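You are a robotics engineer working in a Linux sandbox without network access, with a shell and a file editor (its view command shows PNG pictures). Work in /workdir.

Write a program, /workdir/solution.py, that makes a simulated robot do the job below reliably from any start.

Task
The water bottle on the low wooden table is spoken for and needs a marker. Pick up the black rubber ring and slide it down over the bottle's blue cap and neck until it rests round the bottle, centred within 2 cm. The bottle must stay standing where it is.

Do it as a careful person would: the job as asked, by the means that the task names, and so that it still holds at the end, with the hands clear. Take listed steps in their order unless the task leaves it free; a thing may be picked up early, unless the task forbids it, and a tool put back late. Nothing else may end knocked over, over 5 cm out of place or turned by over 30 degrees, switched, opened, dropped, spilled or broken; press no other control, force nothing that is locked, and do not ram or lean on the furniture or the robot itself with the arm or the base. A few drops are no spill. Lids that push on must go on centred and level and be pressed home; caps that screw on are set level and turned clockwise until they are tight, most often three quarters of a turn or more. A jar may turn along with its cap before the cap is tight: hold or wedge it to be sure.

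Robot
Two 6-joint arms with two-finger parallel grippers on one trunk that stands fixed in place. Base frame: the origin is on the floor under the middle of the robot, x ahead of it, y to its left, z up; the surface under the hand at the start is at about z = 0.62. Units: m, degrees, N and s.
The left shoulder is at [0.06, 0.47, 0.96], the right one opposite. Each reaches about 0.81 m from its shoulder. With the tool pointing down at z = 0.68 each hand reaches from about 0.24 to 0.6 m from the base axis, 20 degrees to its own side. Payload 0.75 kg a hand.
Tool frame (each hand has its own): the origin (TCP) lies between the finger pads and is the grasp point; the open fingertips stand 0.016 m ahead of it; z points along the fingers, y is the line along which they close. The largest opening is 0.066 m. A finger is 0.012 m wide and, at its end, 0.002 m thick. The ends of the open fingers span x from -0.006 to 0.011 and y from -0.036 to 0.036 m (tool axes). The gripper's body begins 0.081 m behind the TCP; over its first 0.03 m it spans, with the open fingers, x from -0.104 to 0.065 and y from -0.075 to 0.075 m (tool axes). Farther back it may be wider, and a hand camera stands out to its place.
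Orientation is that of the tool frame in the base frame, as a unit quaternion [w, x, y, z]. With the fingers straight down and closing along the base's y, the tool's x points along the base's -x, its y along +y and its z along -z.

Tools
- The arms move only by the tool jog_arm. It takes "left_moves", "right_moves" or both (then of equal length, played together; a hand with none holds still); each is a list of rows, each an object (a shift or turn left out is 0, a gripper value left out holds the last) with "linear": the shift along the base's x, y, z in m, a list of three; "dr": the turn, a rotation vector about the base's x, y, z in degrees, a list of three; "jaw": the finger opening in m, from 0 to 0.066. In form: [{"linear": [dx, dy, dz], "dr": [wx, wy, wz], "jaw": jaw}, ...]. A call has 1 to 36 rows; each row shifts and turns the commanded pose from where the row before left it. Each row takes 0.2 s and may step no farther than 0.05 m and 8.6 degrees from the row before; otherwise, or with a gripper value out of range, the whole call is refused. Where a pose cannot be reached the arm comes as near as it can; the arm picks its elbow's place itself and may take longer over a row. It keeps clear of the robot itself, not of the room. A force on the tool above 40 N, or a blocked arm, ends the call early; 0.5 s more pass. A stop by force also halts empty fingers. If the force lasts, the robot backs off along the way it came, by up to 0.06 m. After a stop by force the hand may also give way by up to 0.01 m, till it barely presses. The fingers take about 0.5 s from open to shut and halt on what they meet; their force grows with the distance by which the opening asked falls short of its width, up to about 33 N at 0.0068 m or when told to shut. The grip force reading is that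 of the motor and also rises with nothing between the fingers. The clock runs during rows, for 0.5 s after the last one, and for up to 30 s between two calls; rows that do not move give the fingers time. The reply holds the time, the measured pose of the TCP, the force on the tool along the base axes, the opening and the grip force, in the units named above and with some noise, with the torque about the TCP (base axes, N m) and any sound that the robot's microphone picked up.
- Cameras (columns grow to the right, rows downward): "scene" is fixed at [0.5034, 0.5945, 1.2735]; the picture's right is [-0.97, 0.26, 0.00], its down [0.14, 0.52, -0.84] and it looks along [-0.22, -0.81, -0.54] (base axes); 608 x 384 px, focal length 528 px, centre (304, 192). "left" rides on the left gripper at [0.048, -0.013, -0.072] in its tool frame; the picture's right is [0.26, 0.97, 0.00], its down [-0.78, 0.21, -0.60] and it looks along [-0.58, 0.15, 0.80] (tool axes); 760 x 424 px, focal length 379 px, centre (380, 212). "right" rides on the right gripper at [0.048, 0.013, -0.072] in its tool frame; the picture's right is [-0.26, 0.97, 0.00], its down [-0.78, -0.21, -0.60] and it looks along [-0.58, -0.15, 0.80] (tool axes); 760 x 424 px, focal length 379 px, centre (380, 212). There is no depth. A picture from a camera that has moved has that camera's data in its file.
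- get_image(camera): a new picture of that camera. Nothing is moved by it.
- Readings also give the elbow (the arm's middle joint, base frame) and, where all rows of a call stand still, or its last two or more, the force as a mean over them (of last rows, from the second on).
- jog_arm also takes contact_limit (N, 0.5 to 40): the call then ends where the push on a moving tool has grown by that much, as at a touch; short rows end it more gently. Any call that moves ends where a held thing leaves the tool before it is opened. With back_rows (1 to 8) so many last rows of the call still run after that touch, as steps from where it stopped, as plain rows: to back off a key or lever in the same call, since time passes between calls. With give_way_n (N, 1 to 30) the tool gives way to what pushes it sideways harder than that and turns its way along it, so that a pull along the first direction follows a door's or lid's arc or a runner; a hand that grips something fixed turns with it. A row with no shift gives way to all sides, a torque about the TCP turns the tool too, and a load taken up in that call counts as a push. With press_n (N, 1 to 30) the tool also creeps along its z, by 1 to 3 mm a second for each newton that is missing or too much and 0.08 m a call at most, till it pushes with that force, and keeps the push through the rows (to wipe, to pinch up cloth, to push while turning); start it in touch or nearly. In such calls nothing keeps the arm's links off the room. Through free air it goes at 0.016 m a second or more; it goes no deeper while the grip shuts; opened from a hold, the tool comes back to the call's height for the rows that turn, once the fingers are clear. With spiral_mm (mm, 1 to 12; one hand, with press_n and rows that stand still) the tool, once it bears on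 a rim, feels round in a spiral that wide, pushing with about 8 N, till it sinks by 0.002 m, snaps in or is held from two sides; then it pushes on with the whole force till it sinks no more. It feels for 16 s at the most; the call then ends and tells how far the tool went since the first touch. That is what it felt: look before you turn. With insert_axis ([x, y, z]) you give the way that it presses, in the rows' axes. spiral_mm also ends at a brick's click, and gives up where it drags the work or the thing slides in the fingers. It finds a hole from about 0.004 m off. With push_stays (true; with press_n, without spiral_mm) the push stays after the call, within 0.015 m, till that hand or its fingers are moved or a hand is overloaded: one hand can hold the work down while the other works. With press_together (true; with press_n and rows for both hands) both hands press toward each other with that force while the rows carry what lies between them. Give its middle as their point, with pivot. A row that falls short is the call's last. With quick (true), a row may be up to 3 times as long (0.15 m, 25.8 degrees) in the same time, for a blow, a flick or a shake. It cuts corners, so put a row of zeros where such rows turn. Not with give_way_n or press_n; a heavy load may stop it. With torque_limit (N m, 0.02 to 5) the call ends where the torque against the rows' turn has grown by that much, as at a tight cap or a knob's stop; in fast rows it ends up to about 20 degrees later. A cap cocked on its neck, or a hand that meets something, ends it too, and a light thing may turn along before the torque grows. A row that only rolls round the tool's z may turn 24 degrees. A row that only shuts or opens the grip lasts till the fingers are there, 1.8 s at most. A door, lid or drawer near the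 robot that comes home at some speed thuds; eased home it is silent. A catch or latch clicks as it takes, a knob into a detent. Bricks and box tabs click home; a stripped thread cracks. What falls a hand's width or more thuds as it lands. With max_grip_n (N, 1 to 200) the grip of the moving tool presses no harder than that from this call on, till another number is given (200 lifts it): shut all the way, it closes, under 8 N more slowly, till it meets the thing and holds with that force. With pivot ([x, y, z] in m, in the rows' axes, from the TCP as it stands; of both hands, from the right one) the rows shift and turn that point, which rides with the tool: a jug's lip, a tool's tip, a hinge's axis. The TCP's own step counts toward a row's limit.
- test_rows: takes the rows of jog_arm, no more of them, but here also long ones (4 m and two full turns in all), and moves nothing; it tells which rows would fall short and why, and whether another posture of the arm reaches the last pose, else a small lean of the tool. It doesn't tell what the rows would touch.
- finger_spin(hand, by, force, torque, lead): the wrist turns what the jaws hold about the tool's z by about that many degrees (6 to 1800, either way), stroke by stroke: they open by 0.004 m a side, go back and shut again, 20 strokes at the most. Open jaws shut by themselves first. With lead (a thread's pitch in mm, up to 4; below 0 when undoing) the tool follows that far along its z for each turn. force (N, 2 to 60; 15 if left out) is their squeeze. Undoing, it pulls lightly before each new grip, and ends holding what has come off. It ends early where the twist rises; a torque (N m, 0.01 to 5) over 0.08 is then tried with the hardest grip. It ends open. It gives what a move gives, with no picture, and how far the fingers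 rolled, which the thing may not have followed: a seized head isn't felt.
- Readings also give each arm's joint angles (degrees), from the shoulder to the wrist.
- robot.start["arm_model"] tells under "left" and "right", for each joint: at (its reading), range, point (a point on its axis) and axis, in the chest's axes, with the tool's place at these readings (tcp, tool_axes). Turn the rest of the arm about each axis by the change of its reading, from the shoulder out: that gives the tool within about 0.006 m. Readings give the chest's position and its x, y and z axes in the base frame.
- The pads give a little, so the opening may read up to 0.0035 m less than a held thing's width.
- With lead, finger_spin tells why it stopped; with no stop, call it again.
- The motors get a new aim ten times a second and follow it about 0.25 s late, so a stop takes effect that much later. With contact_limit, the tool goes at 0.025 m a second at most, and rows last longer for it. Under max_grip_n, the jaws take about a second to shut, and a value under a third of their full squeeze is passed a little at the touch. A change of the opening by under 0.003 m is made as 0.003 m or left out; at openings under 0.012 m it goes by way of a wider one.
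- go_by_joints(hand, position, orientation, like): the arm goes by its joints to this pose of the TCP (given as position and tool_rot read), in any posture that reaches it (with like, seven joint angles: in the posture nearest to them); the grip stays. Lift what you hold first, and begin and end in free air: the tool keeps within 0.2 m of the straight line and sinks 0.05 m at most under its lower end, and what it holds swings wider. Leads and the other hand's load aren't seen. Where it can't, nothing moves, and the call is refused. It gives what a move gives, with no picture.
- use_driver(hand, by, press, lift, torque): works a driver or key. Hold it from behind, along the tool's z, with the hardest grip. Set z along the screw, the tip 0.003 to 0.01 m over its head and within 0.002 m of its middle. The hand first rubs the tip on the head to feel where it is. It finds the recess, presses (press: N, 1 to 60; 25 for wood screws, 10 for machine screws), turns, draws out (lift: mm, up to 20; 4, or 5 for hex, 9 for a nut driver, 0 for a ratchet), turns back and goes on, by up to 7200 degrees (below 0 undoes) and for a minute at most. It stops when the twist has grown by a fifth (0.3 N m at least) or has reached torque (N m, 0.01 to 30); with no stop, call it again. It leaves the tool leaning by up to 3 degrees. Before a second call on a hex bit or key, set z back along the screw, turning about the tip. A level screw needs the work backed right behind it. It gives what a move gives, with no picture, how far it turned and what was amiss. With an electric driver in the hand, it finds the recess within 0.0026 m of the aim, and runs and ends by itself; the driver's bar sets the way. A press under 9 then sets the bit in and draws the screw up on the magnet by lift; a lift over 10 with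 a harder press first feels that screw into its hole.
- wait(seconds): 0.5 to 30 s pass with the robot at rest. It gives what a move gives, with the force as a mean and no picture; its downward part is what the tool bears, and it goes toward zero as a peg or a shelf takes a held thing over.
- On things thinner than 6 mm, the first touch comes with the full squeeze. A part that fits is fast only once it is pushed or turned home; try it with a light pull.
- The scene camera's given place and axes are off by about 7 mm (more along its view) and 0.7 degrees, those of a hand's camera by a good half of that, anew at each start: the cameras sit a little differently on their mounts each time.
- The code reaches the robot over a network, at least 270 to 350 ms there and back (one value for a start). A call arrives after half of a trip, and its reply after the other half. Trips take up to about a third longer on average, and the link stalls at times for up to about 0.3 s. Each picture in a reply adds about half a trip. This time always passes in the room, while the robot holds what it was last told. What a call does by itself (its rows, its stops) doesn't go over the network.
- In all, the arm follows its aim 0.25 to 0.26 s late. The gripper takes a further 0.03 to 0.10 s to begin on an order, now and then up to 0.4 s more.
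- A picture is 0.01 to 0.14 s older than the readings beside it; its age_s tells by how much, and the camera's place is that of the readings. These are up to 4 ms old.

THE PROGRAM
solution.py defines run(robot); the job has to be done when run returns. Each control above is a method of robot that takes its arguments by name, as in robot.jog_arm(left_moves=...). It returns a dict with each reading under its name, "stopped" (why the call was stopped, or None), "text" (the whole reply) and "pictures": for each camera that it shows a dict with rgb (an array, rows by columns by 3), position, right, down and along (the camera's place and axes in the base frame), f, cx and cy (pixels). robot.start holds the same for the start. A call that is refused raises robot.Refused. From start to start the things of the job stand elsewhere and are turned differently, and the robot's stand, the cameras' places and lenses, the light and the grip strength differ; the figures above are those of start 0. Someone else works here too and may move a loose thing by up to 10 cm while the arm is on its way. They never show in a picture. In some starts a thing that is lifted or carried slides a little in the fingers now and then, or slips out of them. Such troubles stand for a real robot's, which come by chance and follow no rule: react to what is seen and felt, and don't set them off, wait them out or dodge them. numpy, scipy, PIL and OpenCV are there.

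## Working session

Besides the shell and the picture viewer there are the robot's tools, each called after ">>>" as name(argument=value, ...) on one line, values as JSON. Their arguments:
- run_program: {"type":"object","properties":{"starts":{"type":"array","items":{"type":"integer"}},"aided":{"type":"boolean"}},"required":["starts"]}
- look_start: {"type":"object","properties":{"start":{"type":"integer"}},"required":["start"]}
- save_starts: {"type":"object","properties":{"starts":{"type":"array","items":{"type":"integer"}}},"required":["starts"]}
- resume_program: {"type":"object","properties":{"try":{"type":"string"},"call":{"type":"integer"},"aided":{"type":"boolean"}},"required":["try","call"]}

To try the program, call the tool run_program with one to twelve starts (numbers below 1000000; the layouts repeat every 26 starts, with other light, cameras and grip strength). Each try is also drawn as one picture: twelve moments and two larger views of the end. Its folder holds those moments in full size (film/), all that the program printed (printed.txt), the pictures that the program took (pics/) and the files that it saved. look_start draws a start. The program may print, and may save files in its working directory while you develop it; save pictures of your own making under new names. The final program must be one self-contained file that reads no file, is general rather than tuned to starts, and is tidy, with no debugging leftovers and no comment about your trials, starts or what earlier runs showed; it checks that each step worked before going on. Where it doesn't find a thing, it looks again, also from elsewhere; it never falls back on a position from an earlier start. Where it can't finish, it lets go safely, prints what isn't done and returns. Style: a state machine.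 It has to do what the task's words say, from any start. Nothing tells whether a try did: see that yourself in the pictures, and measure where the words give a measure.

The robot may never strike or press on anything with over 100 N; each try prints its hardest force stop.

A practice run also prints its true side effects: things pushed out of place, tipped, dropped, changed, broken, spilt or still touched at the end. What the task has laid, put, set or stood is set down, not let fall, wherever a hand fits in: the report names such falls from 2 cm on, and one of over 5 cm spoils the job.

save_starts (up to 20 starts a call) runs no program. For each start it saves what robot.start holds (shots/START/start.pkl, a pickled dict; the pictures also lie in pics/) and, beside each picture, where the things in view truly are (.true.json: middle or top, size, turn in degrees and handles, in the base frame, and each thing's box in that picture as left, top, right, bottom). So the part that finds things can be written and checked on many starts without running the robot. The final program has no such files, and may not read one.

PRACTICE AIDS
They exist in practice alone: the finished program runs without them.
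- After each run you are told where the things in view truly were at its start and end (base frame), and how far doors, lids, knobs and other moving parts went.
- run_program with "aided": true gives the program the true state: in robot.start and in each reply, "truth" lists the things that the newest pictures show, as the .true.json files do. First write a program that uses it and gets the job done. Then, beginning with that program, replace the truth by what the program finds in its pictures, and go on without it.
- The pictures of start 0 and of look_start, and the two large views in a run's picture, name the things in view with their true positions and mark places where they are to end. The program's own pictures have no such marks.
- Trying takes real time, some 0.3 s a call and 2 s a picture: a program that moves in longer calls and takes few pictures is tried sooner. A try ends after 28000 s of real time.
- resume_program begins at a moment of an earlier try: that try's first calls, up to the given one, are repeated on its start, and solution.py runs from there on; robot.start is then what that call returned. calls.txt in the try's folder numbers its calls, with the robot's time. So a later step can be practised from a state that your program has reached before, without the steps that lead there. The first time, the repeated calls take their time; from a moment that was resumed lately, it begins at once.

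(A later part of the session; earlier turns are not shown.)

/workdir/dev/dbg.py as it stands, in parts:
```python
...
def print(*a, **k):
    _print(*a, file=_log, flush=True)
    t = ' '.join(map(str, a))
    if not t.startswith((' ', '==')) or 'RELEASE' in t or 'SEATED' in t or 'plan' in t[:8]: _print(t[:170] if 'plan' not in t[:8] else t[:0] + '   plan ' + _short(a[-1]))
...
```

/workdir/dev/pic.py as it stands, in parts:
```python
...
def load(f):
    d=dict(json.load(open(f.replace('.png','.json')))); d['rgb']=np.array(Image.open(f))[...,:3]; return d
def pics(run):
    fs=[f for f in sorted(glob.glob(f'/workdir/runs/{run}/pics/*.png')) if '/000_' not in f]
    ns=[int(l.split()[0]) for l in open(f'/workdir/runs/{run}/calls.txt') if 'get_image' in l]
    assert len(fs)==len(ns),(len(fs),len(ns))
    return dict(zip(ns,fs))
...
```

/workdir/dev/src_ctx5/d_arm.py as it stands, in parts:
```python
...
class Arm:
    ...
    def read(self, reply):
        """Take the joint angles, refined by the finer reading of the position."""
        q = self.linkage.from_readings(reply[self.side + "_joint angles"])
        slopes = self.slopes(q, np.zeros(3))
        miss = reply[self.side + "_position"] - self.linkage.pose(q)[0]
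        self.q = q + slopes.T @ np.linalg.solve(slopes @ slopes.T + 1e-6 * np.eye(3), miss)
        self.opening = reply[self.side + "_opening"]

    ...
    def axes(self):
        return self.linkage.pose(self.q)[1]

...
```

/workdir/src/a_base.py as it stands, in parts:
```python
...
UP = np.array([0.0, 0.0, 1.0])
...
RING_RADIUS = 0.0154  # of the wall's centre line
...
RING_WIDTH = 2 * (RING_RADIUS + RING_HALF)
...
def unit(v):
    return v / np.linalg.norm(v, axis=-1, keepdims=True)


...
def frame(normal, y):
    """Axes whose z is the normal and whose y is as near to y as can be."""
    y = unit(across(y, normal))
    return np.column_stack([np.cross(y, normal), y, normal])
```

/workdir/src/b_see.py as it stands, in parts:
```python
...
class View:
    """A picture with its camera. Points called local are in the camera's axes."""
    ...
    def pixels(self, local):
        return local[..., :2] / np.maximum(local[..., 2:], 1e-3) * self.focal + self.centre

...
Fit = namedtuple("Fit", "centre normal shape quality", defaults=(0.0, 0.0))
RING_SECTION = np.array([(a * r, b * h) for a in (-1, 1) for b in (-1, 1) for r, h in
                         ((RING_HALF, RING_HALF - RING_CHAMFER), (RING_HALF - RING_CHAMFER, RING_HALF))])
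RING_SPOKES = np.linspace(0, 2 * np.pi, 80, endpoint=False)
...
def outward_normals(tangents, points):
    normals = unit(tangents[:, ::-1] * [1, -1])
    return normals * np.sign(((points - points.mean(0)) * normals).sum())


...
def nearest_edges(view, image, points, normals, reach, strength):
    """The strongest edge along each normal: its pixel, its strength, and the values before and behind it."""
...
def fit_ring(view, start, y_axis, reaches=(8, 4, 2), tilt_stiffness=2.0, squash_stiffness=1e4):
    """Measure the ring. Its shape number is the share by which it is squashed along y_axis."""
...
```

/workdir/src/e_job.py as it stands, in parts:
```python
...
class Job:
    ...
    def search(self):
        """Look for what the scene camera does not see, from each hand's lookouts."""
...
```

>>> run_program(starts=[17,18,19,20,21,22,23,24,25], aided=true)

```text
start 17: the program ran to its end; ended at 192 s after 126 calls; force stops 0; side effects: none; picture: runs/031_start17/film.png
truly, at the start (base frame, m): rubber sealing ring middle [0.402, -0.145, 0.623], turned 146.0 degrees; water bottle middle [0.505, 0.045, 0.733], turned 61.0 degrees
truly, at the end (base frame, m): rubber sealing ring middle [0.504, 0.047, 0.848], turned -175.0 degrees; water bottle middle [0.505, 0.045, 0.733], turned 62.0 degrees; napkin middle [0.399, 0.85, 0.622], its own corners [[0.529, 0.789, 0.621], [0.527, 0.795, 0.622], [0.521, 0.791, 0.623], [0.519, 0.787, 0.624]], 26% lying open
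   plan right c7.6 yaw 44 tilt 7.5 spot [ 0.35 -0.01  0.62]
   plan left c2.9 yaw -58 tilt 17.5 spot None
   RELEASE miss [0.2  0.13 0.58] seatings 2 q [-40.86  58.9   41.87  -7.69  63.08   1.7 ]
   SEATED [-2.15  1.27 -2.43] in tool [ 2.99 -0.48  1.71] normal [15.54  0.19] q 0.76  ring[0.504, 0.047, 0.848] t17 bot[0.505, 0.045] t0
The ring rests on the cap, 2 mm off the bottle's axis and 16 degrees off level. Its hole is narrower than the cap, so it has not gone down the neck.
end 126 191.6  ring[0.504, 0.047, 0.848] t17 bot[0.505, 0.045] t0

start 18: the program ran to its end; ended at 99 s after 65 calls; force stops 0; side effects: none; picture: runs/031_start18/film.png
truly, at the start (base frame, m): rubber sealing ring middle [0.384, 0.006, 0.623], turned -58.0 degrees; water bottle middle [0.557, 0.182, 0.733], turned 25.0 degrees; copper washer middle [0.46, -0.211, 0.622], turned 90.0 degrees
truly, at the end (base frame, m): rubber sealing ring middle [0.559, 0.181, 0.848], turned -27.0 degrees; water bottle middle [0.557, 0.182, 0.733], turned 25.0 degrees; napkin middle [0.399, 0.8, 0.622], its own corners [[0.529, 0.74, 0.621], [0.527, 0.746, 0.622], [0.521, 0.741, 0.623], [0.518, 0.737, 0.624]], 26% lying open
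   plan left c1.3 yaw -56 tilt 12.5 spot None
   RELEASE miss [ 0.19 -0.3   1.69] seatings 1 q [-30.96  54.01  51.4    2.88  62.76  -2.  ]
   SEATED [ 0.74 -1.58 -0.59] in tool [-1.29 -1.    0.86] normal [-16.95  -3.14] q 0.69  ring[0.559, 0.181, 0.848] t17 bot[0.557, 0.182] t0
The ring rests on the cap, 2 mm off the bottle's axis and 18 degrees off level. Its hole is narrower than the cap, so it has not gone down the neck.
end 65 98.0  ring[0.559, 0.181, 0.848] t17 bot[0.557, 0.182] t0

start 19: the program ran to its end; ended at 335 s after 255 calls; force stops 0; side effects: none; picture: runs/031_start19/film.png
truly, at the start (base frame, m): rubber sealing ring middle [0.439, -0.006, 0.623], turned 52.0 degrees; water bottle middle [0.343, 0.124, 0.733], turned -100.0 degrees; copper washer middle [0.41, -0.255, 0.622], turned 90.0 degrees
truly, at the end (base frame, m): rubber sealing ring middle [0.344, 0.125, 0.849], turned 46.0 degrees; water bottle middle [0.343, 0.124, 0.733], turned -100.0 degrees
   plan right c8.0 yaw 67 tilt 25.0 spot None
Setback: the cap is not where it was.
Setback: the cap is not where it was.
Setback: the ring did not get over the middle of the cap.
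Setback: the cap is not where it was.
Setback: the cap is not where it was.
   plan right c8.0 yaw 81 tilt 27.5 spot None
   RELEASE miss [ 0.05 -0.18 -0.23] seatings 3 q [64.58 62.9  37.26  0.5  52.67  1.4 ]
   SEATED [ 0.44  1.07 -0.79] in tool [-0.69  0.09  1.22] normal [-3.79  0.36] q 0.72  ring[0.344, 0.125, 0.849] t4 bot[0.343, 0.124] t0
The ring rests on the cap, 1 mm off the bottle's axis and 4 degrees off level. Its hole is narrower than the cap, so it has not gone down the neck.
end 255 334.6  ring[0.344, 0.125, 0.849] t4 bot[0.343, 0.124] t0

start 20: the program ran to its end; ended at 198 s after 144 calls; force stops 0; side effects: none; picture: runs/031_start20/film.png
truly, at the start (base frame, m): rubber sealing ring middle [0.288, 0.015, 0.623], turned -98.0 degrees; water bottle middle [0.499, 0.095, 0.733], turned 108.0 degrees; copper washer middle [0.374, -0.25, 0.622], turned 90.0 degrees
truly, at the end (base frame, m): rubber sealing ring middle [0.488, 0.101, 0.841], turned -21.0 degrees; water bottle middle [0.499, 0.095, 0.733], turned 108.0 degrees
   plan left c1.9 yaw -107 tilt 12.5 spot None
   RELEASE miss [ 0.33 -0.12  0.16] seatings 4 q [-40.14  56.46  45.47  -2.51  69.17   0.6 ]
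   SEATED [-10.74   4.93  -9.28] in tool [12.33 -3.31  7.92] normal [ 49.76 -13.32] q 0.85  ring[0.488, 0.101, 0.841] t64 bot[0.499, 0.095] t0
The ring rests on the cap, 12 mm off the bottle's axis and 64 degrees off level. Its hole is narrower than the cap, so it has not gone down the neck.
end 144 197.1  ring[0.488, 0.101, 0.841] t64 bot[0.499, 0.095] t0

start 21: the program ran to its end; ended at 128 s after 78 calls; force stops 0; side effects: none; picture: runs/031_start21/film.png
truly, at the start (base frame, m): rubber sealing ring middle [0.387, -0.031, 0.623], turned -102.0 degrees; water bottle middle [0.448, -0.099, 0.733], turned -148.0 degrees
truly, at the end (base frame, m): rubber sealing ring middle [0.449, -0.096, 0.849], turned 28.0 degrees; water bottle middle [0.448, -0.099, 0.733], turned -148.0 degrees
   plan right c6.6 yaw 172 tilt -27.5 spot None
   RELEASE miss [0.05 0.59 1.16] seatings 2 q [30.94 52.99 58.5  35.61 71.61 78.4 ]
   SEATED [ 0.27  2.12 -1.62] in tool [0.58 1.31 2.27] normal [-17.04   1.37] q 0.89  ring[0.449, -0.096, 0.849] t15 bot[0.448, -0.099] t0
The ring rests on the cap, 2 mm off the bottle's axis and 17 degrees off level. Its hole is narrower than the cap, so it has not gone down the neck.
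end 78 127.1  ring[0.449, -0.096, 0.849] t15 bot[0.448, -0.099] t0

start 22: the program ran to its end; ended at 159 s after 105 calls; force stops 0; side effects: none; picture: runs/031_start22/film.png
truly, at the start (base frame, m): rubber sealing ring middle [0.38, 0.047, 0.623], turned -119.0 degrees; water bottle middle [0.474, 0.005, 0.733], turned 8.0 degrees; copper washer middle [0.446, 0.3, 0.622], turned -90.0 degrees
truly, at the end (base frame, m): rubber sealing ring middle [0.478, 0.008, 0.847], turned 157.0 degrees; water bottle middle [0.474, 0.005, 0.733], turned 8.0 degrees; napkin middle [0.351, -0.8, 0.622], its own corners [[0.221, -0.739, 0.621], [0.223, -0.745, 0.622], [0.229, -0.741, 0.623], [0.231, -0.737, 0.624]], 26% lying open
   plan left c6.3 yaw -159 tilt -20.0 spot None
Setback: the plan does not suit the place where the ring truly lies.
   plan left c6.7 yaw -172 tilt -25.0 spot None
   RELEASE miss [0.37 0.3  1.05] seatings 2 q [ -44.23   56.96   49.79  -13.71   53.23 -141.1 ]
   SEATED [ 4.01  1.68 -2.37] in tool [-1.67 -4.28  1.86] normal [ -5.9  -20.52] q 0.81  ring[0.478, 0.008, 0.847] t22 bot[0.474, 0.005] t0
The ring rests on the cap, 4 mm off the bottle's axis and 22 degrees off level. Its hole is narrower than the cap, so it has not gone down the neck.
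end 105 158.5  ring[0.478, 0.008, 0.847] t22 bot[0.474, 0.005] t0

start 23: the program ran to its end; ended at 123 s after 82 calls; force stops 0; side effects: none; picture: runs/031_start23/film.png
truly, at the start (base frame, m): rubber sealing ring middle [0.365, 0.075, 0.623], turned 25.0 degrees; water bottle middle [0.303, 0.319, 0.733], turned 91.0 degrees; copper washer middle [0.41, -0.051, 0.622], turned 90.0 degrees
truly, at the end (base frame, m): rubber sealing ring middle [0.303, 0.318, 0.849], turned 43.0 degrees; water bottle middle [0.303, 0.319, 0.733], turned 91.0 degrees
   plan left c0.0 yaw -50 tilt -5.0 spot None
   RELEASE miss [-0.08 -0.43  0.62] seatings 2 q [-33.55  17.23 112.49   3.67  58.29  -4.1 ]
   SEATED [ 0.76 -0.38 -0.91] in tool [-0.95  0.06  0.8 ] normal [-0.3  -1.24] q 0.89  ring[0.303, 0.318, 0.849] t2 bot[0.303, 0.319] t0
The ring rests on the cap, 1 mm off the bottle's axis and 1 degrees off level. Its hole is narrower than the cap, so it has not gone down the neck.
end 82 122.8  ring[0.303, 0.318, 0.849] t2 bot[0.303, 0.319] t0

start 24: the program ran to its end; ended at 259 s after 174 calls; force stops 0; side effects: none; picture: runs/031_start24/film.png
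truly, at the start (base frame, m): rubber sealing ring middle [0.36, -0.075, 0.623], turned -37.0 degrees; water bottle middle [0.411, 0.364, 0.733], turned -16.0 degrees; copper washer middle [0.46, -0.104, 0.622], turned 90.0 degrees
truly, at the end (base frame, m): rubber sealing ring middle [0.413, 0.364, 0.848], turned -14.0 degrees; water bottle middle [0.411, 0.364, 0.733], turned -16.0 degrees
   plan right c5.6 yaw 52 tilt 10.0 spot [ 0.31 -0.01  0.62]
Setback: the right arm was stopped: stopped in row 3 (right hand): the held thing left the tool; the commanded pose is now the measured one.
   plan right c6.0 yaw 83 tilt 15.0 spot [0.32 0.02 0.62]
   plan left c0.1 yaw -60 tilt 2.5 spot None
   RELEASE miss [ 0.66 -0.02  1.58] seatings 3 q [-17.31  24.77 100.45   1.5   55.36  -2.7 ]
   SEATED [ 2.22  0.13 -1.45] in tool [-2.11  0.69  1.45] normal [-12.14   5.55] q 0.84  ring[0.413, 0.364, 0.848] t14 bot[0.411, 0.364] t0
The ring rests on the cap, 2 mm off the bottle's axis and 13 degrees off level. Its hole is narrower than the cap, so it has not gone down the neck.
end 174 258.7  ring[0.413, 0.364, 0.848] t14 bot[0.411, 0.364] t0

start 25: the program ran to its end; ended at 191 s after 125 calls; force stops 0; side effects: none; picture: runs/031_start25/film.png
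truly, at the start (base frame, m): rubber sealing ring middle [0.569, -0.138, 0.623], turned 132.0 degrees; water bottle middle [0.301, 0.151, 0.733], turned 45.0 degrees
truly, at the end (base frame, m): rubber sealing ring middle [0.302, 0.153, 0.848], turned -165.0 degrees; water bottle middle [0.301, 0.151, 0.733], turned 45.0 degrees
   plan right c8.6 yaw 34 tilt 25.0 spot [0.31 0.01 0.62]
   plan left c0.0 yaw -60 tilt 0.0 spot None
   RELEASE miss [0.31 0.31 1.48] seatings 2 q [-52.27  30.45  91.67  -0.49  59.99   0.1 ]
   SEATED [ 0.79  1.05 -2.26] in tool [0.29 1.26 2.28] normal [ 7.64 10.08] q 0.80  ring[0.302, 0.153, 0.848] t13 bot[0.301, 0.151] t0
The ring rests on the cap, 1 mm off the bottle's axis and 13 degrees off level. Its hole is narrower than the cap, so it has not gone down the neck.
end 125 190.6  ring[0.302, 0.153, 0.848] t13 bot[0.301, 0.151] t0
```

```bash
cd /workdir; grep -v "^      sag\|   mv \|   step" runs/031_start20/log.txt | sed -e 's/\[ */[/g; s/  */ /g; s/ bot\[.*//' | cut -c1-170 | sed -n '/== grip/,$p'
```

```text
== grip #26 t=39.1 ring[0.288, 0.015, 0.623] t0
 jaw (0.0265,) 0.0259 5.3 ring[0.287, 0.016, 0.623] t0
 ring #28 [-0.87 -12.41 93.3 ] base [287.74 13.79 630.25] n [0.1 -0.01] sh 0.252 q 0.53 ring[0.287, 0.016, 0.623] t0
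 ring #28 [-1.1 -12.25 91.93] base [287.61 14.71 631.29] n [0.04 -0.11] sh 0.292 q 0.50 ring[0.287, 0.016, 0.623] t0
 ring #28 [-0.92 -12.34 92.76] base [287.73 14.14 630.66] n [0.18 -0.07] sh 0.264 q 0.53 ring[0.287, 0.016, 0.623] t0
== lift #28 t=41.8 ring[0.287, 0.016, 0.623] t0
 ring #32 [-0.94 -12.62 94.85] base [299.16 33.8 903.61] n [0.7 0.7] sh 0.264 q 0.73 ring[0.304, 0.039, 0.895] t1
== carry #32 t=49.4 ring[0.304, 0.039, 0.895] t1
 ring #35 [-0.94 -12.68 95.05] base [473.52 101.77 899.91] n [-1.64 1.79] sh 0.264 q 0.70 ring[0.478, 0.106, 0.893] t2
 CAP #35 [0.75 -33.6 140.9 ] base [492.27 91. 854.34] n [0.58 0.46] sh -0.027 q 0.51 ring[0.478, 0.106, 0.893] t2
== lower #35 t=55.1 ring[0.478, 0.106, 0.893] t2
 ring #37 [-0.95 -12.68 95.1 ] base [493.21 82.52 897.93] n [-0.27 0.05] sh 0.264 q 0.72 ring[0.498, 0.087, 0.891] t2
 CAP #37 [7.88 -47.93 121.57] base [492.67 90.62 853.72] n [0.64 0.44] sh -0.045 q 0.67 ring[0.498, 0.087, 0.891] t2
 ring #39 [-0.94 -12.69 95.14] base [501.25 80.62 879.76] n [-0.15 0.09] sh 0.264 q 0.74 ring[0.505, 0.085, 0.873] t2
 CAP #39 [6.38 -39.16 103.46] base [493.52 91.45 854.32] n [0.49 -0.07] sh -0.045 q 0.57 ring[0.505, 0.085, 0.873] t2
== sight #39 t=60.5 ring[0.505, 0.085, 0.873] t2
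 ring #41 [-0.92 -12.67 95.19] base [470.68 108.24 870.55] n [-0.66 0.34] sh 0.264 q 0.68 ring[0.474, 0.112, 0.863] t2
 CAP #41 [-3.96 -4.78 126.02] base [494.19 92.23 855.97] n [-0. -0.] sh -0.031 q 0.47 ring[0.474, 0.112, 0.863] t2
 ring #43 [-0.94 -12.69 95.24] base [495.58 88.17 869.35] n [-0.57 -0.39] sh 0.264 q 0.72 ring[0.5, 0.092, 0.863] t2
 CAP #43 [1.69 -25.8 102.94] base [493.73 91.49 854.4 ] n [-0. 0.] sh 0.586 q 0.64 ring[0.5, 0.092, 0.863] t2
 sighted [493.78 91.57 858.87]
== centre #43 t=67.0 ring[0.5, 0.092, 0.863] t2
 ring #45 [-0.94 -12.69 95.15] base [495.2 89.36 867.57] n [-0.39 -0.53] sh 0.264 q 0.69 ring[0.499, 0.094, 0.861] t2
 ring #47 [-1. -12.71 95.02] base [492.4 92.42 860.3 ] n [0.39 -1.12] sh 0.264 q 0.61 ring[0.496, 0.097, 0.854] t3
 ring #49 [-0.94 -12.69 95.17] base [495.46 90. 865.49] n [-0.18 -0.65] sh 0.264 q 0.72 ring[0.499, 0.094, 0.859] t3
 ring #51 [-0.96 -12.7 95.23] base [494.97 90.3 862.96] n [-0.08 -0.64] sh 0.264 q 0.71 ring[0.499, 0.095, 0.857] t3
 ring #53 [-0.97 -12.68 95.21] base [493.83 90.96 862.03] n [0.21 -0.79] sh 0.264 q 0.66 ring[0.498, 0.095, 0.855] t3
 ring #55 [-0.95 -12.67 95.22] base [493.58 91.31 862.66] n [0.27 -0.84] sh 0.264 q 0.62 ring[0.498, 0.096, 0.856] t3
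 ring #57 [-0.96 -12.7 95.2 ] base [495.17 90.08 863.81] n [-0.05 -0.56] sh 0.264 q 0.71 ring[0.499, 0.094, 0.857] t3
 ring #59 [-0.94 -12.73 95.09] base [493.02 91.53 859.26] n [0.33 -0.81] sh 0.264 q 0.56 ring[0.497, 0.096, 0.852] t3
 ring #61 [-0.95 -12.69 95.2 ] base [494.69 90.71 864. ] n [0.1 -0.72] sh 0.264 q 0.69 ring[0.499, 0.095, 0.857] t3
== seat_ring #61 t=85.3 ring[0.499, 0.095, 0.857] t3
== sight #66 t=92.7 ring[0.499, 0.094, 0.861] t2
 ring #69 [-0.92 -12.67 95.19] base [468.93 110.22 870.43] n [-0.25 -0.56] sh 0.264 q 0.72 ring[0.473, 0.115, 0.863] t3
 CAP #69 [-5.66 -2.87 127.42] base [493.8 92.07 855.96] n [-0. 0.] sh -0.022 q 0.50 ring[0.473, 0.115, 0.863] t3
 ring #72 [-0.94 -12.69 95.24] base [495.75 87.86 870.53] n [-0.12 -0.62] sh 0.264 q 0.73 ring[0.5, 0.092, 0.864] t3
 CAP #72 [1.8 -26.78 103.58] base [493.63 91.38 854.45] n [-0. 0.] sh -0.045 q 0.63 ring[0.5, 0.092, 0.864] t3
 sighted [493.65 91.46 858.92]
== centre #72 t=101.1 ring[0.5, 0.092, 0.864] t3
 ring #74 [-0.94 -12.69 95.18] base [496.23 88.6 868.12] n [0.04 -0.78] sh 0.264 q 0.71 ring[0.5, 0.093, 0.861] t3
 ring #76 [-0.95 -12.7 95.2 ] base [495.23 89.57 864.98] n [0.36 -1.02] sh 0.264 q 0.76 ring[0.499, 0.094, 0.858] t3
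 ring #78 [-0.96 -12.7 95.22] base [494.48 91.03 864.19] n [0.64 -1.25] sh 0.264 q 0.70 ring[0.499, 0.096, 0.858] t4
== seat_ring #78 t=107.2 ring[0.499, 0.096, 0.858] t4
== sight #81 t=111.8 ring[0.498, 0.096, 0.859] t4
 ring #84 [-0.92 -12.67 95.16] base [469.06 109.5 870.06] n [0.59 -1.29] sh 0.264 q 0.71 ring[0.473, 0.114, 0.863] t4
 CAP #84 [-5.74 -2.69 127.23] base [493.83 91.66 855.26] n [-0. 0.] sh 0.579 q 0.50 ring[0.473, 0.114, 0.863] t4
 ring #87 [-0.94 -12.7 95.2 ] base [494.89 84.83 870.66] n [0.88 -1.15] sh 0.264 q 0.73 ring[0.499, 0.089, 0.864] t4
 CAP #87 [4.62 -26.81 103.31] base [493.6 91.12 854.7 ] n [-0. 0.] sh -0.047 q 0.64 ring[0.499, 0.089, 0.864] t4
 sighted [493.63 91.2 859.08]
== centre #87 t=119.9 ring[0.499, 0.089, 0.864] t4
 ring #91 [-0.95 -12.71 95.27] base [494.13 91.04 863.93] n [1.64 -1.84] sh 0.264 q 0.71 ring[0.498, 0.096, 0.858] t5
 ring #93 [-0.95 -12.7 95.22] base [494. 90.38 864.87] n [1.49 -1.95] sh 0.264 q 0.69 ring[0.498, 0.095, 0.858] t5
 ring #95 [-0.94 -12.7 95.2 ] base [493.65 90.38 864.69] n [1.61 -1.93] sh 0.264 q 0.71 ring[0.498, 0.095, 0.858] t5
 ring #97 [-0.95 -12.7 95.24] base [495.52 89.73 865.7 ] n [1.48 -1.72] sh 0.264 q 0.72 ring[0.499, 0.094, 0.859] t5
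 ring #99 [-0.95 -12.72 95.29] base [495.22 90.02 865.62] n [1.58 -1.8 ] sh 0.264 q 0.70 ring[0.499, 0.095, 0.859] t5
 ring #101 [-0.98 -12.73 94.96] base [492.78 91.75 860.92] n [1.97 -2.12] sh 0.264 q 0.57 ring[0.497, 0.096, 0.854] t5
 ring #103 [-0.95 -12.7 95.25] base [495.58 89.72 866.81] n [1.52 -1.79] sh 0.264 q 0.71 ring[0.499, 0.094, 0.86] t5
 ring #105 [-1.01 -12.73 95. ] base [492.7 91.6 860.11] n [2.2 -2.27] sh 0.264 q 0.58 ring[0.497, 0.096, 0.854] t5
 ring #107 [-0.94 -12.73 95.24] base [494.34 91.11 860.82] n [1.86 -2.14] sh 0.264 q 0.61 ring[0.498, 0.096, 0.854] t5
== seat_ring #107 t=141.7 ring[0.498, 0.096, 0.854] t5
== sight #113 t=150.1 ring[0.498, 0.095, 0.861] t5
 ring #116 [-0.92 -12.68 95.2 ] base [468.11 108.94 870.31] n [1.47 -1.62] sh 0.264 q 0.76 ring[0.472, 0.114, 0.864] t4
 CAP #116 [-4.9 -1.88 127.72] base [493.81 91.5 855.29] n [-0. 0.] sh -0.036 q 0.49 ring[0.472, 0.114, 0.864] t4
 ring #118 [-0.94 -12.71 95.21] base [497.34 86.48 868.04] n [1.52 -2. ] sh 0.264 q 0.74 ring[0.502, 0.091, 0.862] t5
 CAP #118 [1.73 -26.35 101.28] base [493.59 90.91 854.03] n [-0. 0.] sh -0.053 q 0.63 ring[0.502, 0.091, 0.862] t5
 sighted [493.63 91. 858.53]
== centre #118 t=156.8 ring[0.502, 0.091, 0.862] t5
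 ring #121 [-0.96 -12.72 95.26] base [494.73 90.46 862.66] n [2.3 -2.41] sh 0.264 q 0.70 ring[0.499, 0.095, 0.856] t6
 ring #123 [-0.96 -12.7 95.22] base [494.03 91.81 863.5 ] n [2.54 -2.8 ] sh 0.264 q 0.70 ring[0.498, 0.097, 0.857] t6
 ring #125 [-0.95 -12.72 95.2 ] base [494.34 89.72 864.1 ] n [2.36 -2.61] sh 0.264 q 0.74 ring[0.498, 0.095, 0.858] t6
 ring #127 [-0.95 -12.72 95.23] base [494.42 90.94 864.69] n [2.56 -2.7 ] sh 0.264 q 0.71 ring[0.499, 0.096, 0.858] t6
 ring #129 [-0.95 -12.71 95.23] base [494.68 88.91 863.34] n [2.21 -2.4 ] sh 0.264 q 0.72 ring[0.499, 0.094, 0.857] t5
 ring #131 [-0.96 -12.71 95.23] base [494.22 90.55 862.96] n [2.6 -2.7] sh 0.264 q 0.71 ring[0.498, 0.095, 0.857] t6
== seat_ring #131 t=171.0 ring[0.498, 0.095, 0.857] t6
 RELEASE miss [0.33 -0.12 0.16] seatings 4 q [-40.14 56.46 45.47 -2.51 69.17 0.6 ]
== release #133 t=173.0 ring[0.498, 0.096, 0.853] t6
 jaw (0.029599999999999998,) 0.0287 1.6 ring[0.497, 0.096, 0.85] t0
 jaw (0.0327,) 0.0325 0.4 ring[0.497, 0.096, 0.849] t3
 jaw (0.0358,) 0.036 0.1 ring[0.488, 0.101, 0.841] t64
 jaw (0.039099999999999996,) 0.0388 0.0 ring[0.488, 0.101, 0.841] t64
 jaw (0.066,) 0.0658 0.1 ring[0.488, 0.101, 0.841] t64
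== verify #138 t=183.4 ring[0.488, 0.101, 0.841] t64
 SEATED [-10.74 4.93 -9.28] in tool [12.33 -3.31 7.92] normal [49.76 -13.32] q 0.85 ring[0.488, 0.101, 0.841] t64
The ring rests on the cap, 12 mm off the bottle's axis and 64 degrees off level. Its hole is narrower than the cap, so it has not gone down the neck.
== withdraw #141 t=187.8 ring[0.488, 0.101, 0.841] t64
end 144 197.1 ring[0.488, 0.101, 0.841] t64
```

```bash
cd /workdir; cat dev/pic.py; cat dev/tsq.py | head -40; grep -v "^      sag\|   mv \|   step" runs/031_start20/log.txt | sed -e 's/\[ */[/g; s/  */ /g; s/ bot\[.*//' | cut -c1-170 | sed -n '1,/== grip/p'
```

```text
import json,glob
import numpy as np
from PIL import Image
def load(f):
    d=dict(json.load(open(f.replace('.png','.json')))); d['rgb']=np.array(Image.open(f))[...,:3]; return d
def pics(run):
    fs=[f for f in sorted(glob.glob(f'/workdir/runs/{run}/pics/*.png')) if '/000_' not in f]
    ns=[int(l.split()[0]) for l in open(f'/workdir/runs/{run}/calls.txt') if 'get_image' in l]
    assert len(fs)==len(ns),(len(fs),len(ns))
    return dict(zip(ns,fs))
if __name__=='__main__':
    import sys; P=pics(sys.argv[1]); print(' '.join(P[int(n)] for n in sys.argv[2:]))
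import sys; sys.path.insert(0,'dev')
from pic import *
exec(open('src/a_base.py').read()); exec(open('src/b_see.py').read())
np.set_printoptions(precision=2,suppress=True,linewidth=200)
old=ring_outline
def new(view, centre, axes, squash):
    spokes = np.column_stack([np.cos(RING_SPOKES), np.sin(RING_SPOKES) * (1 - squash)]) @ axes[:, :2].T
    wall = np.column_stack([np.cos(RING_SPOKES)*(1-squash), np.sin(RING_SPOKES)]); wall=unit(wall) @ axes[:, :2].T
    middle = view.pixels(centre + RING_RADIUS * spokes)
    normals = outward_normals(np.roll(middle, -1, 0) - np.roll(middle, 1, 0), middle)
    corners = view.pixels(centre + spokes[:, None] * RING_RADIUS + wall[:,None]* RING_SECTION[:, :1] + RING_SECTION[:, 1:] * axes[:, 2])
    reach, each = (corners * normals[:, None]).sum(2), np.arange(len(spokes))
    return np.r_[corners[each, reach.argmax(1)], corners[each, reach.argmin(1)]], np.r_[normals, -normals]
P=pics('028_start5'); y=unit(np.array([0.97,-0.21,-0.15]))
for n,jaw in ((21,32.3),(38,28.7),(61,28.0),(80,32.2),(99,23.1)):
    v0=View(load(P[n])); v=View(load(P[n+3]))
    f0=fit_ring(v0,Fit(np.array([-.004,-.016,.1035]),v0.axes.T@UP),y,(14,8,4,2),20)
    print(n,jaw,'before',f0.centre*1000,f0.quality)
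    for name,o in (('scaled',old),('wall',new)):
        ring_outline=o
        f=fit_ring(v,f0._replace(shape=(35.5-jaw)/35.8),y,(8,4,2,2),tilt_stiffness=300,squash_stiffness=0.1)
        g=fit_ring(v,f,y,(4,2,2),tilt_stiffness=2,squash_stiffness=0.1)
        print('   ',name,'stiff',(f.centre-f0.centre)*1000,round(f.shape,3),f.quality,' free',(g.centre-f0.centre)*1000,round(g.shape,3),g.quality,round(angle_between(g.normal,f0.normal),1))
    ring_outline=old
 tips #0 [-1.29 -12.58 94.21] base [362.72 197.01 1008.87] n [-0.4 0.73] sh 0.066 q 1.00 ring[0.288, 0.015, 0.623] t0
 tips #0 [-4.28 -13.73 97.02] base [341.9 -74.26 1005.11] n [-0.38 -1.21] sh 0.066 q 1.00 ring[0.288, 0.015, 0.623] t0
== survey #0 t=0.0 ring[0.288, 0.015, 0.623] t0
== choose #1 t=0.0 ring[0.288, 0.015, 0.623] t0
 plan [304.5 4.5 622.5] [508.85 84.69 845. ] Plan(cost=np.float64(1.8923462627221954), side='left', pick=Approach(cost=np.float64(0.45304210108624277), yaw=np.float64(-10
== approach #1 t=0.0 ring[0.288, 0.015, 0.623] t0
 jaw (0.05,) 0.05 0.1 ring[0.288, 0.015, 0.623] t0
 ring #10 [1.42 -36.32 159.38] base [304.5 4.5 622.5] n [-0. -0.] sh 0.000 q 0.00 ring[0.288, 0.015, 0.623] t0
 ring #10 [-15.26 -31.8 151.19] base [288.57 8.57 632.26] n [0.1 3.12] sh 0.000 q 1.00 ring[0.288, 0.015, 0.623] t0
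 offset [-14.84 1.53 2.12]
== close_in #10 t=21.1 ring[0.288, 0.015, 0.623] t0
 ring #12 [-1.57 -21.97 114.33] base [289.68 13.75 630.79] n [-0.31 -0.15] sh 0.000 q 1.00 ring[0.288, 0.015, 0.623] t0
 ring #14 [-2.29 -16.29 100.63] base [288.89 13.93 630.82] n [0.07 0.01] sh 0.000 q 0.97 ring[0.288, 0.015, 0.623] t0
 ring #16 [-1.01 -13.98 95.48] base [288.92 14.14 630.7 ] n [-0.08 0.01] sh 0.000 q 0.96 ring[0.288, 0.015, 0.623] t0
 ring #18 [-0.81 -11.98 93.42] base [288.7 13.84 630.94] n [0.04 0.03] sh 0.000 q 0.97 ring[0.288, 0.015, 0.623] t0
 ring #20 [0.32 -13.54 92.36] base [288.93 14.31 631.15] n [-0.07 -0.12] sh 0.000 q 0.89 ring[0.288, 0.015, 0.623] t0
 ring #22 [-1.23 -11.64 93.64] base [288.66 13.77 630.95] n [0.12 0.07] sh 0.000 q 0.93 ring[0.288, 0.015, 0.623] t0
 ring #24 [-2.48 -15.96 92.33] base [288.82 13.99 631.13] n [-0.14 0.02] sh 0.000 q 0.94 ring[0.288, 0.015, 0.623] t0
 ring #26 [-1.07 -13.19 92.71] base [288.64 13.62 630.58] n [0.17 -0.03] sh 0.000 q 0.94 ring[0.288, 0.015, 0.623] t0
== grip #26 t=39.1 ring[0.288, 0.015, 0.623] t0
```

```bash
cd /workdir; cat > dev/tell.py <<'E'
import sys,re,os; sys.path.insert(0,'dev')
from pic import *
exec(open('src/a_base.py').read()); exec(open('src/b_see.py').read())
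np.set_printoptions(precision=2,suppress=True,linewidth=200)
def yax(side): return unit(np.array([0.97,0.21,0.15]) if side=='left' else np.array([0.97,-0.21,-0.15]))
def vec(l): return [np.array(x.split(),float) for x in re.findall(r'\[([^\],]*)\]',l)[:3]]
def outline(view, centre, axes, M):
    spokes = (np.column_stack([np.cos(RING_SPOKES), np.sin(RING_SPOKES)])@M) @ axes[:, :2].T
    middle = view.pixels(centre + RING_RADIUS * spokes)
    normals = outward_normals(np.roll(middle, -1, 0) - np.roll(middle, 1, 0), middle)
    corners = view.pixels(centre + spokes[:, None] * (RING_RADIUS + RING_SECTION[:, :1]) + RING_SECTION[:, 1:] * axes[:, 2])
    reach, each = (corners * normals[:, None]).sum(2), np.arange(len(spokes))
    return np.r_[corners[each, reach.argmax(1)], corners[each, reach.argmin(1)]], np.r_[normals, -normals]
def gfit(view,c0,axes,sq,freetilt=False):
    image = cv2.GaussianBlur(view.rgb.max(2), (0, 0), 0.6)
    def model(x):
        M=np.array([[x[2],x[4]],[x[4],x[3]]]); ax=axes@Rotation.from_rotvec([0,x[6],0]).as_matrix()
        return outline(view,c0+axes[:,:2]@x[:2],ax,M)
    def mis(x):
        g=(((model(x)[0]-edges)*normals).sum(1)+x[5])[ok]; return np.r_[g/np.sqrt(1+np.abs(g)/max(.4,reach/8)),x[5],x[6]*(2 if freetilt else 1e4)]
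    x=np.array([0,0,1,1-sq,0,0,0.])
    for reach in (10,6,3,2,2):
        p,normals=model(x); edges,peak,rubber,beyond=nearest_edges(view,image,p,normals,reach,lambda s:s)
        ok=(peak > 8) & (rubber < 110) & (beyond > 1.3 * rubber + 25)
        x=least_squares(mis,x,x_scale=[.001,.001,.02,.02,.02,.5,.02]).x
    r=mis(x)[:-2]; w,V=np.linalg.eigh([[x[2],x[4]],[x[4],x[3]]]); phi=(np.degrees(np.arctan2(-V[0,0],V[1,0]))+90)%180-90
    return x,w[1],w[0],phi,(np.abs(r)<.55).sum()/160,ok.mean(),np.sqrt((r**2).mean()),model(x)[0]
def events(run):
    L=open(f'runs/{run}/log.txt').read().split('\n'); out=[]
    for i,l in enumerate(L):
        if l.startswith('== grip'):
            pre=[m for m in L[:i] if m.startswith('   ring #')][-1]; op=float(re.search(r'\) (\S+)',L[i+1])[1]) if L[i+1].startswith('   jaw') else None
            ns=[]
            for m in L[i+1:]:
                if m.startswith(('== sight','== set_down','== recover','== choose_spot')): break
                if m.startswith('   ring #'):
                    n=int(m.split()[1][1:])
                    if n not in ns: ns.append(n)
            out.append((int(pre.split()[1][1:]),vec(pre)[0]/1000,op,ns))
    return out
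if __name__=='__main__':
  for run in sys.argv[1:]:
    P=pics(run)
    for n0,c,op,ns in events(run):
        if op is None or not ns: continue
        side='left' if 'left' in P[n0] else 'right'; y=yax(side); v0=View(load(P[n0]))
        f0=fit_ring(v0,Fit(c,v0.axes.T@UP),y,(8,4,2,2),2); axes=frame(f0.normal,y)
        print(run,side,'op',op,'round',f0.centre*1000,f'q{f0.quality:.2f}')
        for n in ns[:3]:
            x,a,b,phi,q,u,rms,_=gfit(View(load(P[n])),f0.centre,axes,1-op/RING_WIDTH)
            print(f'     #{n} shift',x[:2]*1000,f'a {a:.3f} b {b:.3f} phi {phi:5.1f} bias {x[5]:.2f} q {q:.2f}/{u:.2f} rms {rms:.2f}')
E
python3 dev/tell.py $(ls runs | grep "^03[01]") 2>&1 | cut -c1-140
```

```text
030_start10 right op 0.0253 round [ -0.55 -15.89  84.67] q1.00
     #22 shift [-0.26  0.29] a 0.994 b 0.724 phi  -0.1 bias 0.11 q 0.91/0.92 rms 0.24
     #26 shift [-0.17  0.27] a 0.999 b 0.721 phi  -0.1 bias -0.14 q 0.92/0.92 rms 0.24
030_start10 left op 0.0269 round [ -1.86 -17.19  94.95] q0.94
     #61 shift [-0.28 -1.05] a 0.999 b 0.768 phi  -0.1 bias 0.32 q 0.86/0.86 rms 0.19
     #65 shift [-0.24 -1.05] a 1.001 b 0.765 phi  -0.1 bias 0.15 q 0.92/0.92 rms 0.18
     #68 shift [-0.23 -1.05] a 1.000 b 0.764 phi  -0.1 bias 0.23 q 0.89/0.91 rms 0.20
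030_start12 left op 0.025 round [  2.19 -17.16  97.59] q1.00
     #24 shift [ 0.22 -0.25] a 1.000 b 0.701 phi  -3.5 bias 0.05 q 0.85/0.85 rms 0.21
     #28 shift [ 0.32 -0.25] a 1.004 b 0.703 phi  -4.1 bias -0.27 q 0.94/0.94 rms 0.23
     #31 shift [ 0.33 -0.24] a 1.004 b 0.703 phi  -4.1 bias -0.30 q 0.95/0.95 rms 0.21
030_start14 left op 0.0257 round [  1.26 -13.88  94.6 ] q0.91
     #31 shift [-0.44  0.22] a 0.997 b 0.730 phi  -2.7 bias 0.18 q 0.74/0.75 rms 0.20
     #35 shift [-0.1   0.27] a 1.004 b 0.734 phi  -2.3 bias -0.01 q 0.94/0.94 rms 0.21
     #38 shift [-0.09  0.27] a 1.004 b 0.733 phi  -2.3 bias 0.04 q 0.93/0.93 rms 0.19
030_start15 right op 0.0252 round [ -3.14 -18.04  98.7 ] q0.97
     #24 shift [-0.18  1.36] a 0.999 b 0.703 phi  -2.1 bias 0.33 q 0.94/0.94 rms 0.20
     #28 shift [1.24 1.3 ] a 1.013 b 0.707 phi  -0.2 bias 0.30 q 0.73/0.74 rms 0.22
030_start15 left op 0.0252 round [  4.11 -15.47  97.99] q0.77
     #64 shift [-0.29 -0.26] a 1.005 b 0.720 phi   0.3 bias -0.21 q 0.51/0.51 rms 0.20
     #68 shift [-0.29 -0.27] a 1.001 b 0.722 phi   0.0 bias -0.35 q 0.95/0.95 rms 0.21
     #71 shift [-0.29 -0.28] a 1.002 b 0.722 phi  -0.1 bias -0.28 q 0.94/0.94 rms 0.23
030_start16 right op 0.0248 round [ -4.08 -12.71  98.2 ] q0.99
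     #22 shift [-0.07  0.07] a 0.998 b 0.705 phi   1.1 bias 0.21 q 0.93/0.93 rms 0.19
     #26 shift [0.01 0.04] a 1.001 b 0.704 phi   1.0 bias -0.06 q 0.94/0.94 rms 0.19
030_start16 left op 0.0251 round [  1.93 -14.3   91.7 ] q0.84
     #62 shift [0.01 0.07] a 1.002 b 0.708 phi   2.2 bias 0.22 q 0.68/0.68 rms 0.19
     #66 shift [0.04 0.09] a 1.001 b 0.709 phi   2.1 bias 0.02 q 0.93/0.93 rms 0.19
     #69 shift [0.02 0.08] a 0.999 b 0.709 phi   1.9 bias 0.14 q 0.92/0.93 rms 0.21
030_start3 right op 0.0267 round [  0.54 -18.79  90.91] q1.00
     #26 shift [ 0.08 -0.78] a 1.002 b 0.763 phi   0.1 bias 0.28 q 0.89/0.89 rms 0.21
030_start3 left op 0.026 round [ -4.68 -17.13  97.86] q0.88
     #71 shift [-1.35 -0.07] a 1.001 b 0.741 phi   0.1 bias -0.15 q 0.71/0.72 rms 0.22
     #75 shift [-1.28 -0.07] a 1.003 b 0.734 phi   0.3 bias -0.47 q 0.95/0.95 rms 0.22
     #78 shift [-1.29 -0.06] a 1.004 b 0.734 phi   0.3 bias -0.43 q 0.95/0.95 rms 0.22
030_start4 left op 0.0248 round [  0.55 -14.02  97.92] q0.75
     #20 shift [-0.37 -0.65] a 1.002 b 0.706 phi   0.8 bias -0.04 q 0.54/0.54 rms 0.21
     #24 shift [-0.38 -0.67] a 1.002 b 0.706 phi   0.8 bias -0.35 q 0.96/0.96 rms 0.20
     #27 shift [-0.37 -0.66] a 1.002 b 0.706 phi   0.9 bias -0.29 q 0.96/0.96 rms 0.21
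030_start7 left op 0.0254 round [  0.3  -13.49  99.95] q0.99
     #22 shift [-0.08  0.95] a 1.004 b 0.722 phi  -0.8 bias 0.14 q 0.82/0.82 rms 0.22
     #26 shift [0.01 0.97] a 1.006 b 0.722 phi  -1.1 bias -0.10 q 0.91/0.93 rms 0.24
     #29 shift [-0.01  0.97] a 1.005 b 0.722 phi  -1.3 bias -0.14 q 0.94/0.94 rms 0.21
031_start17 right op 0.0256 round [  0.98 -14.62  92.84] q1.00
     #22 shift [-0.73  0.78] a 0.996 b 0.718 phi  -3.7 bias 0.13 q 0.91/0.91 rms 0.20
     #26 shift [-0.66  0.76] a 1.001 b 0.717 phi  -3.5 bias -0.09 q 0.92/0.92 rms 0.20
031_start17 left op 0.0272 round [  0.34 -17.84 100.8 ] q0.96
     #63 shift [ 0.25 -0.04] a 1.003 b 0.777 phi   0.5 bias 0.18 q 0.86/0.86 rms 0.18
     #67 shift [ 0.3  -0.01] a 1.008 b 0.770 phi   0.4 bias -0.07 q 0.94/0.95 rms 0.22
     #70 shift [ 0.3 -0. ] a 1.008 b 0.770 phi   0.6 bias 0.05 q 0.93/0.94 rms 0.21
031_start18 left op 0.0254 round [  3.09 -15.35  94.62] q0.94
     #22 shift [-0.15 -0.48] a 0.997 b 0.727 phi   0.0 bias -0.04 q 0.84/0.84 rms 0.21
     #26 shift [-0.1  -0.48] a 1.001 b 0.726 phi  -0.3 bias -0.29 q 0.92/0.93 rms 0.24
     #29 shift [-0.1  -0.49] a 1.001 b 0.725 phi  -0.6 bias -0.25 q 0.89/0.89 rms 0.23
031_start19 right op 0.0255 round [  0.77 -12.35  93.64] q0.96
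     #22 shift [0.59 0.52] a 1.006 b 0.729 phi  -0.2 bias 0.17 q 0.81/0.82 rms 0.22
     #26 shift [0.65 0.52] a 1.010 b 0.731 phi  -0.2 bias 0.02 q 0.86/0.88 rms 0.26
     #29 shift [0.64 0.54] a 1.012 b 0.731 phi  -0.3 bias -0.03 q 0.89/0.92 rms 0.24
031_start19 right op 0.027 round [  1.61 -13.11  93.14] q0.79
     #188 shift [-0.08 -0.49] a 1.000 b 0.769 phi  -1.9 bias 0.21 q 0.76/0.76 rms 0.25
     #192 shift [ 0.27 -0.55] a 1.005 b 0.774 phi  -1.9 bias -0.07 q 0.92/0.93 rms 0.25
     #195 shift [ 0.23 -0.54] a 1.004 b 0.773 phi  -1.8 bias -0.01 q 0.90/0.92 rms 0.26
031_start20 left op 0.0259 round [ -1.06 -13.2   92.74] q0.94
     #28 shift [0.94 0.32] a 1.009 b 0.733 phi  -3.5 bias 0.32 q 0.67/0.67 rms 0.19
     #32 shift [1.12 0.34] a 1.011 b 0.714 phi  -3.2 bias 0.11 q 0.93/0.93 rms 0.19
     #35 shift [1.11 0.34] a 1.009 b 0.713 phi  -3.3 bias 0.15 q 0.94/0.94 rms 0.21
031_start21 right op 0.0257 round [ -1.16 -10.63 105.83] q1.00
     #27 shift [0.02 0.27] a 1.001 b 0.725 phi  -4.3 bias 0.02 q 0.89/0.90 rms 0.19
     #31 shift [-0.01  0.25] a 1.001 b 0.721 phi  -4.3 bias -0.18 q 0.96/0.96 rms 0.16
     #35 shift [0.01 0.25] a 1.001 b 0.721 phi  -4.1 bias -0.16 q 0.96/0.96 rms 0.19
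031_start22 left op 0.0256 round [ -0.22 -11.98  99.01] q0.99
     #31 shift [ 0.29 -0.99] a 1.003 b 0.729 phi  -0.2 bias -0.04 q 0.90/0.90 rms 0.19
     #35 shift [ 0.25 -1.  ] a 1.003 b 0.729 phi  -0.4 bias -0.24 q 0.96/0.96 rms 0.20
     #39 shift [ 0.29 -1.01] a 1.004 b 0.728 phi  -0.1 bias -0.27 q 0.96/0.96 rms 0.21
031_start23 left op 0.0256 round [  1.11 -15.4   96.45] q1.00
     #22 shift [-0.23 -0.3 ] a 0.998 b 0.726 phi   0.5 bias -0.01 q 0.95/0.95 rms 0.19
     #26 shift [-0.2  -0.29] a 0.999 b 0.727 phi   0.6 bias -0.29 q 0.95/0.95 rms 0.20
     #29 shift [-0.2  -0.29] a 1.000 b 0.727 phi   0.5 bias -0.24 q 0.95/0.95 rms 0.21
031_start24 right op 0.0252 round [ -1.19 -12.11  94.22] q0.96
     #50 shift [-0.61 -1.77] a 0.991 b 0.724 phi  -0.1 bias 0.19 q 0.91/0.91 rms 0.25
     #54 shift [-0.64 -1.8 ] a 0.994 b 0.727 phi  -0.7 bias -0.14 q 0.93/0.96 rms 0.26
031_start24 left op 0.0255 round [ -3.28 -15.9   93.85] q0.90
     #91 shift [-0.02 -0.2 ] a 1.000 b 0.721 phi  -0.4 bias 0.09 q 0.76/0.76 rms 0.19
     #95 shift [-0.01 -0.2 ] a 1.002 b 0.722 phi  -0.5 bias -0.09 q 0.95/0.95 rms 0.19
     #98 shift [-0.01 -0.2 ] a 1.002 b 0.724 phi  -0.4 bias -0.02 q 0.88/0.91 rms 0.26
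031_start25 right op 0.0246 round [  1.09 -21.23  98.63] q0.99
     #22 shift [-0.34 -1.03] a 1.001 b 0.697 phi  -3.7 bias 0.05 q 0.94/0.94 rms 0.23
     #26 shift [-0.28 -1.06] a 1.005 b 0.698 phi  -3.9 bias -0.20 q 0.89/0.89 rms 0.23
031_start25 left op 0.0256 round [ -4.68 -13.92  93.3 ] q0.94
     #60 shift [ 0.08 -0.66] a 1.002 b 0.726 phi   1.3 bias 0.11 q 0.79/0.79 rms 0.17
     #64 shift [ 0.09 -0.66] a 1.002 b 0.726 phi   1.2 bias -0.05 q 0.96/0.96 rms 0.18
     #67 shift [ 0.08 -0.65] a 1.002 b 0.725 phi   1.2 bias -0.06 q 0.94/0.94 rms 0.17
```

```bash
cd /workdir; for r in $(ls runs | grep "^03[01]"); do echo -n "$r: "; awk '/== grip/{p=1;n=0;printf " |"} p&&/jaw \(0.0265/{printf " %.1f:",$3*1000} p&&/   mv /{n++; if(n<=7) printf " %s",$NF} /== release|== set_down/{p=0}' runs/$r/log.txt; echo; done; sed -n 20,34p runs/031_start20/calls.txt | cut -c1-200
```

```text
030_start10:  | 25.3: 25.3 25.3 | 26.9: 26.7 26.7 26.7 26.7 26.7 26.7 26.7
030_start12:  | 25.0: 25.0 25.0 25.0 25.0 25.0 25.0 25.0
030_start14:  | 25.7: 25.7 25.7 25.7 25.7 25.7 25.7 25.7
030_start15:  | 25.2: 25.2 25.2 | 25.2: 25.2 25.2 25.2 25.2 25.2 25.2 25.2
030_start16:  | 24.8: 24.8 24.8 | 25.1: 25.1 25.1 25.1 25.1 25.1 25.1 25.1
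030_start3:  | 26.7: 26.2 26.2 | 26.0: 25.8 25.8 25.8 25.8 25.8 25.8 25.8
030_start4:  | 24.8: 24.8 24.8 24.8 24.8 24.8 24.8 24.8
030_start7:  | 25.4: 25.4 25.4 25.4 25.4 25.4 25.4 25.4
031_start17:  | 25.6: 25.5 25.5 | 27.2: 27.0 27.0 27.0 27.0 27.0 27.0 27.0
031_start18:  | 25.4: 25.4 25.4 25.4 25.4 25.4 25.4 25.4
031_start19:  | 25.5: 25.3 25.3 25.3 25.3 25.3 25.3 25.3 | 27.0: 27.0 27.0 27.0 27.0 27.0 27.0 27.0
031_start20:  | 25.9: 25.2 25.2 25.2 25.2 25.2 25.2 25.2
031_start21:  | 25.7: 25.6 25.6 25.6 25.6 25.6 25.6 25.6
031_start22:  | 25.6: 25.6 25.6 25.6 25.6 25.6 25.6 25.6
031_start23:  | 25.6: 25.6 25.6 25.6 25.6 25.6 25.6 25.6
031_start24:  | 50.0 50.0 50.0 50.0 50.0 50.0 50.0 | 25.2: 25.2 25.2 | 25.5: 25.5 25.5 25.5 25.5 25.5 25.5 25.5
031_start25:  | 24.6: 24.6 24.6 | 25.6: 25.6 25.6 25.6 25.6 25.6 25.6 25.6
20 33.1 s get_image
21 34.8 s jog_arm
22 35.1 s get_image
23 36.8 s jog_arm
24 37.2 s get_image
25 39.1 s jog_arm
26 39.5 s get_image
27 41.8 s jog_arm
28 42.2 s get_image
29 42.9 s get_image
30 45.9 s jog_arm
31 49.4 s jog_arm
32 49.7 s get_image
33 50.3 s get_image
34 55.1 s jog_arm
```

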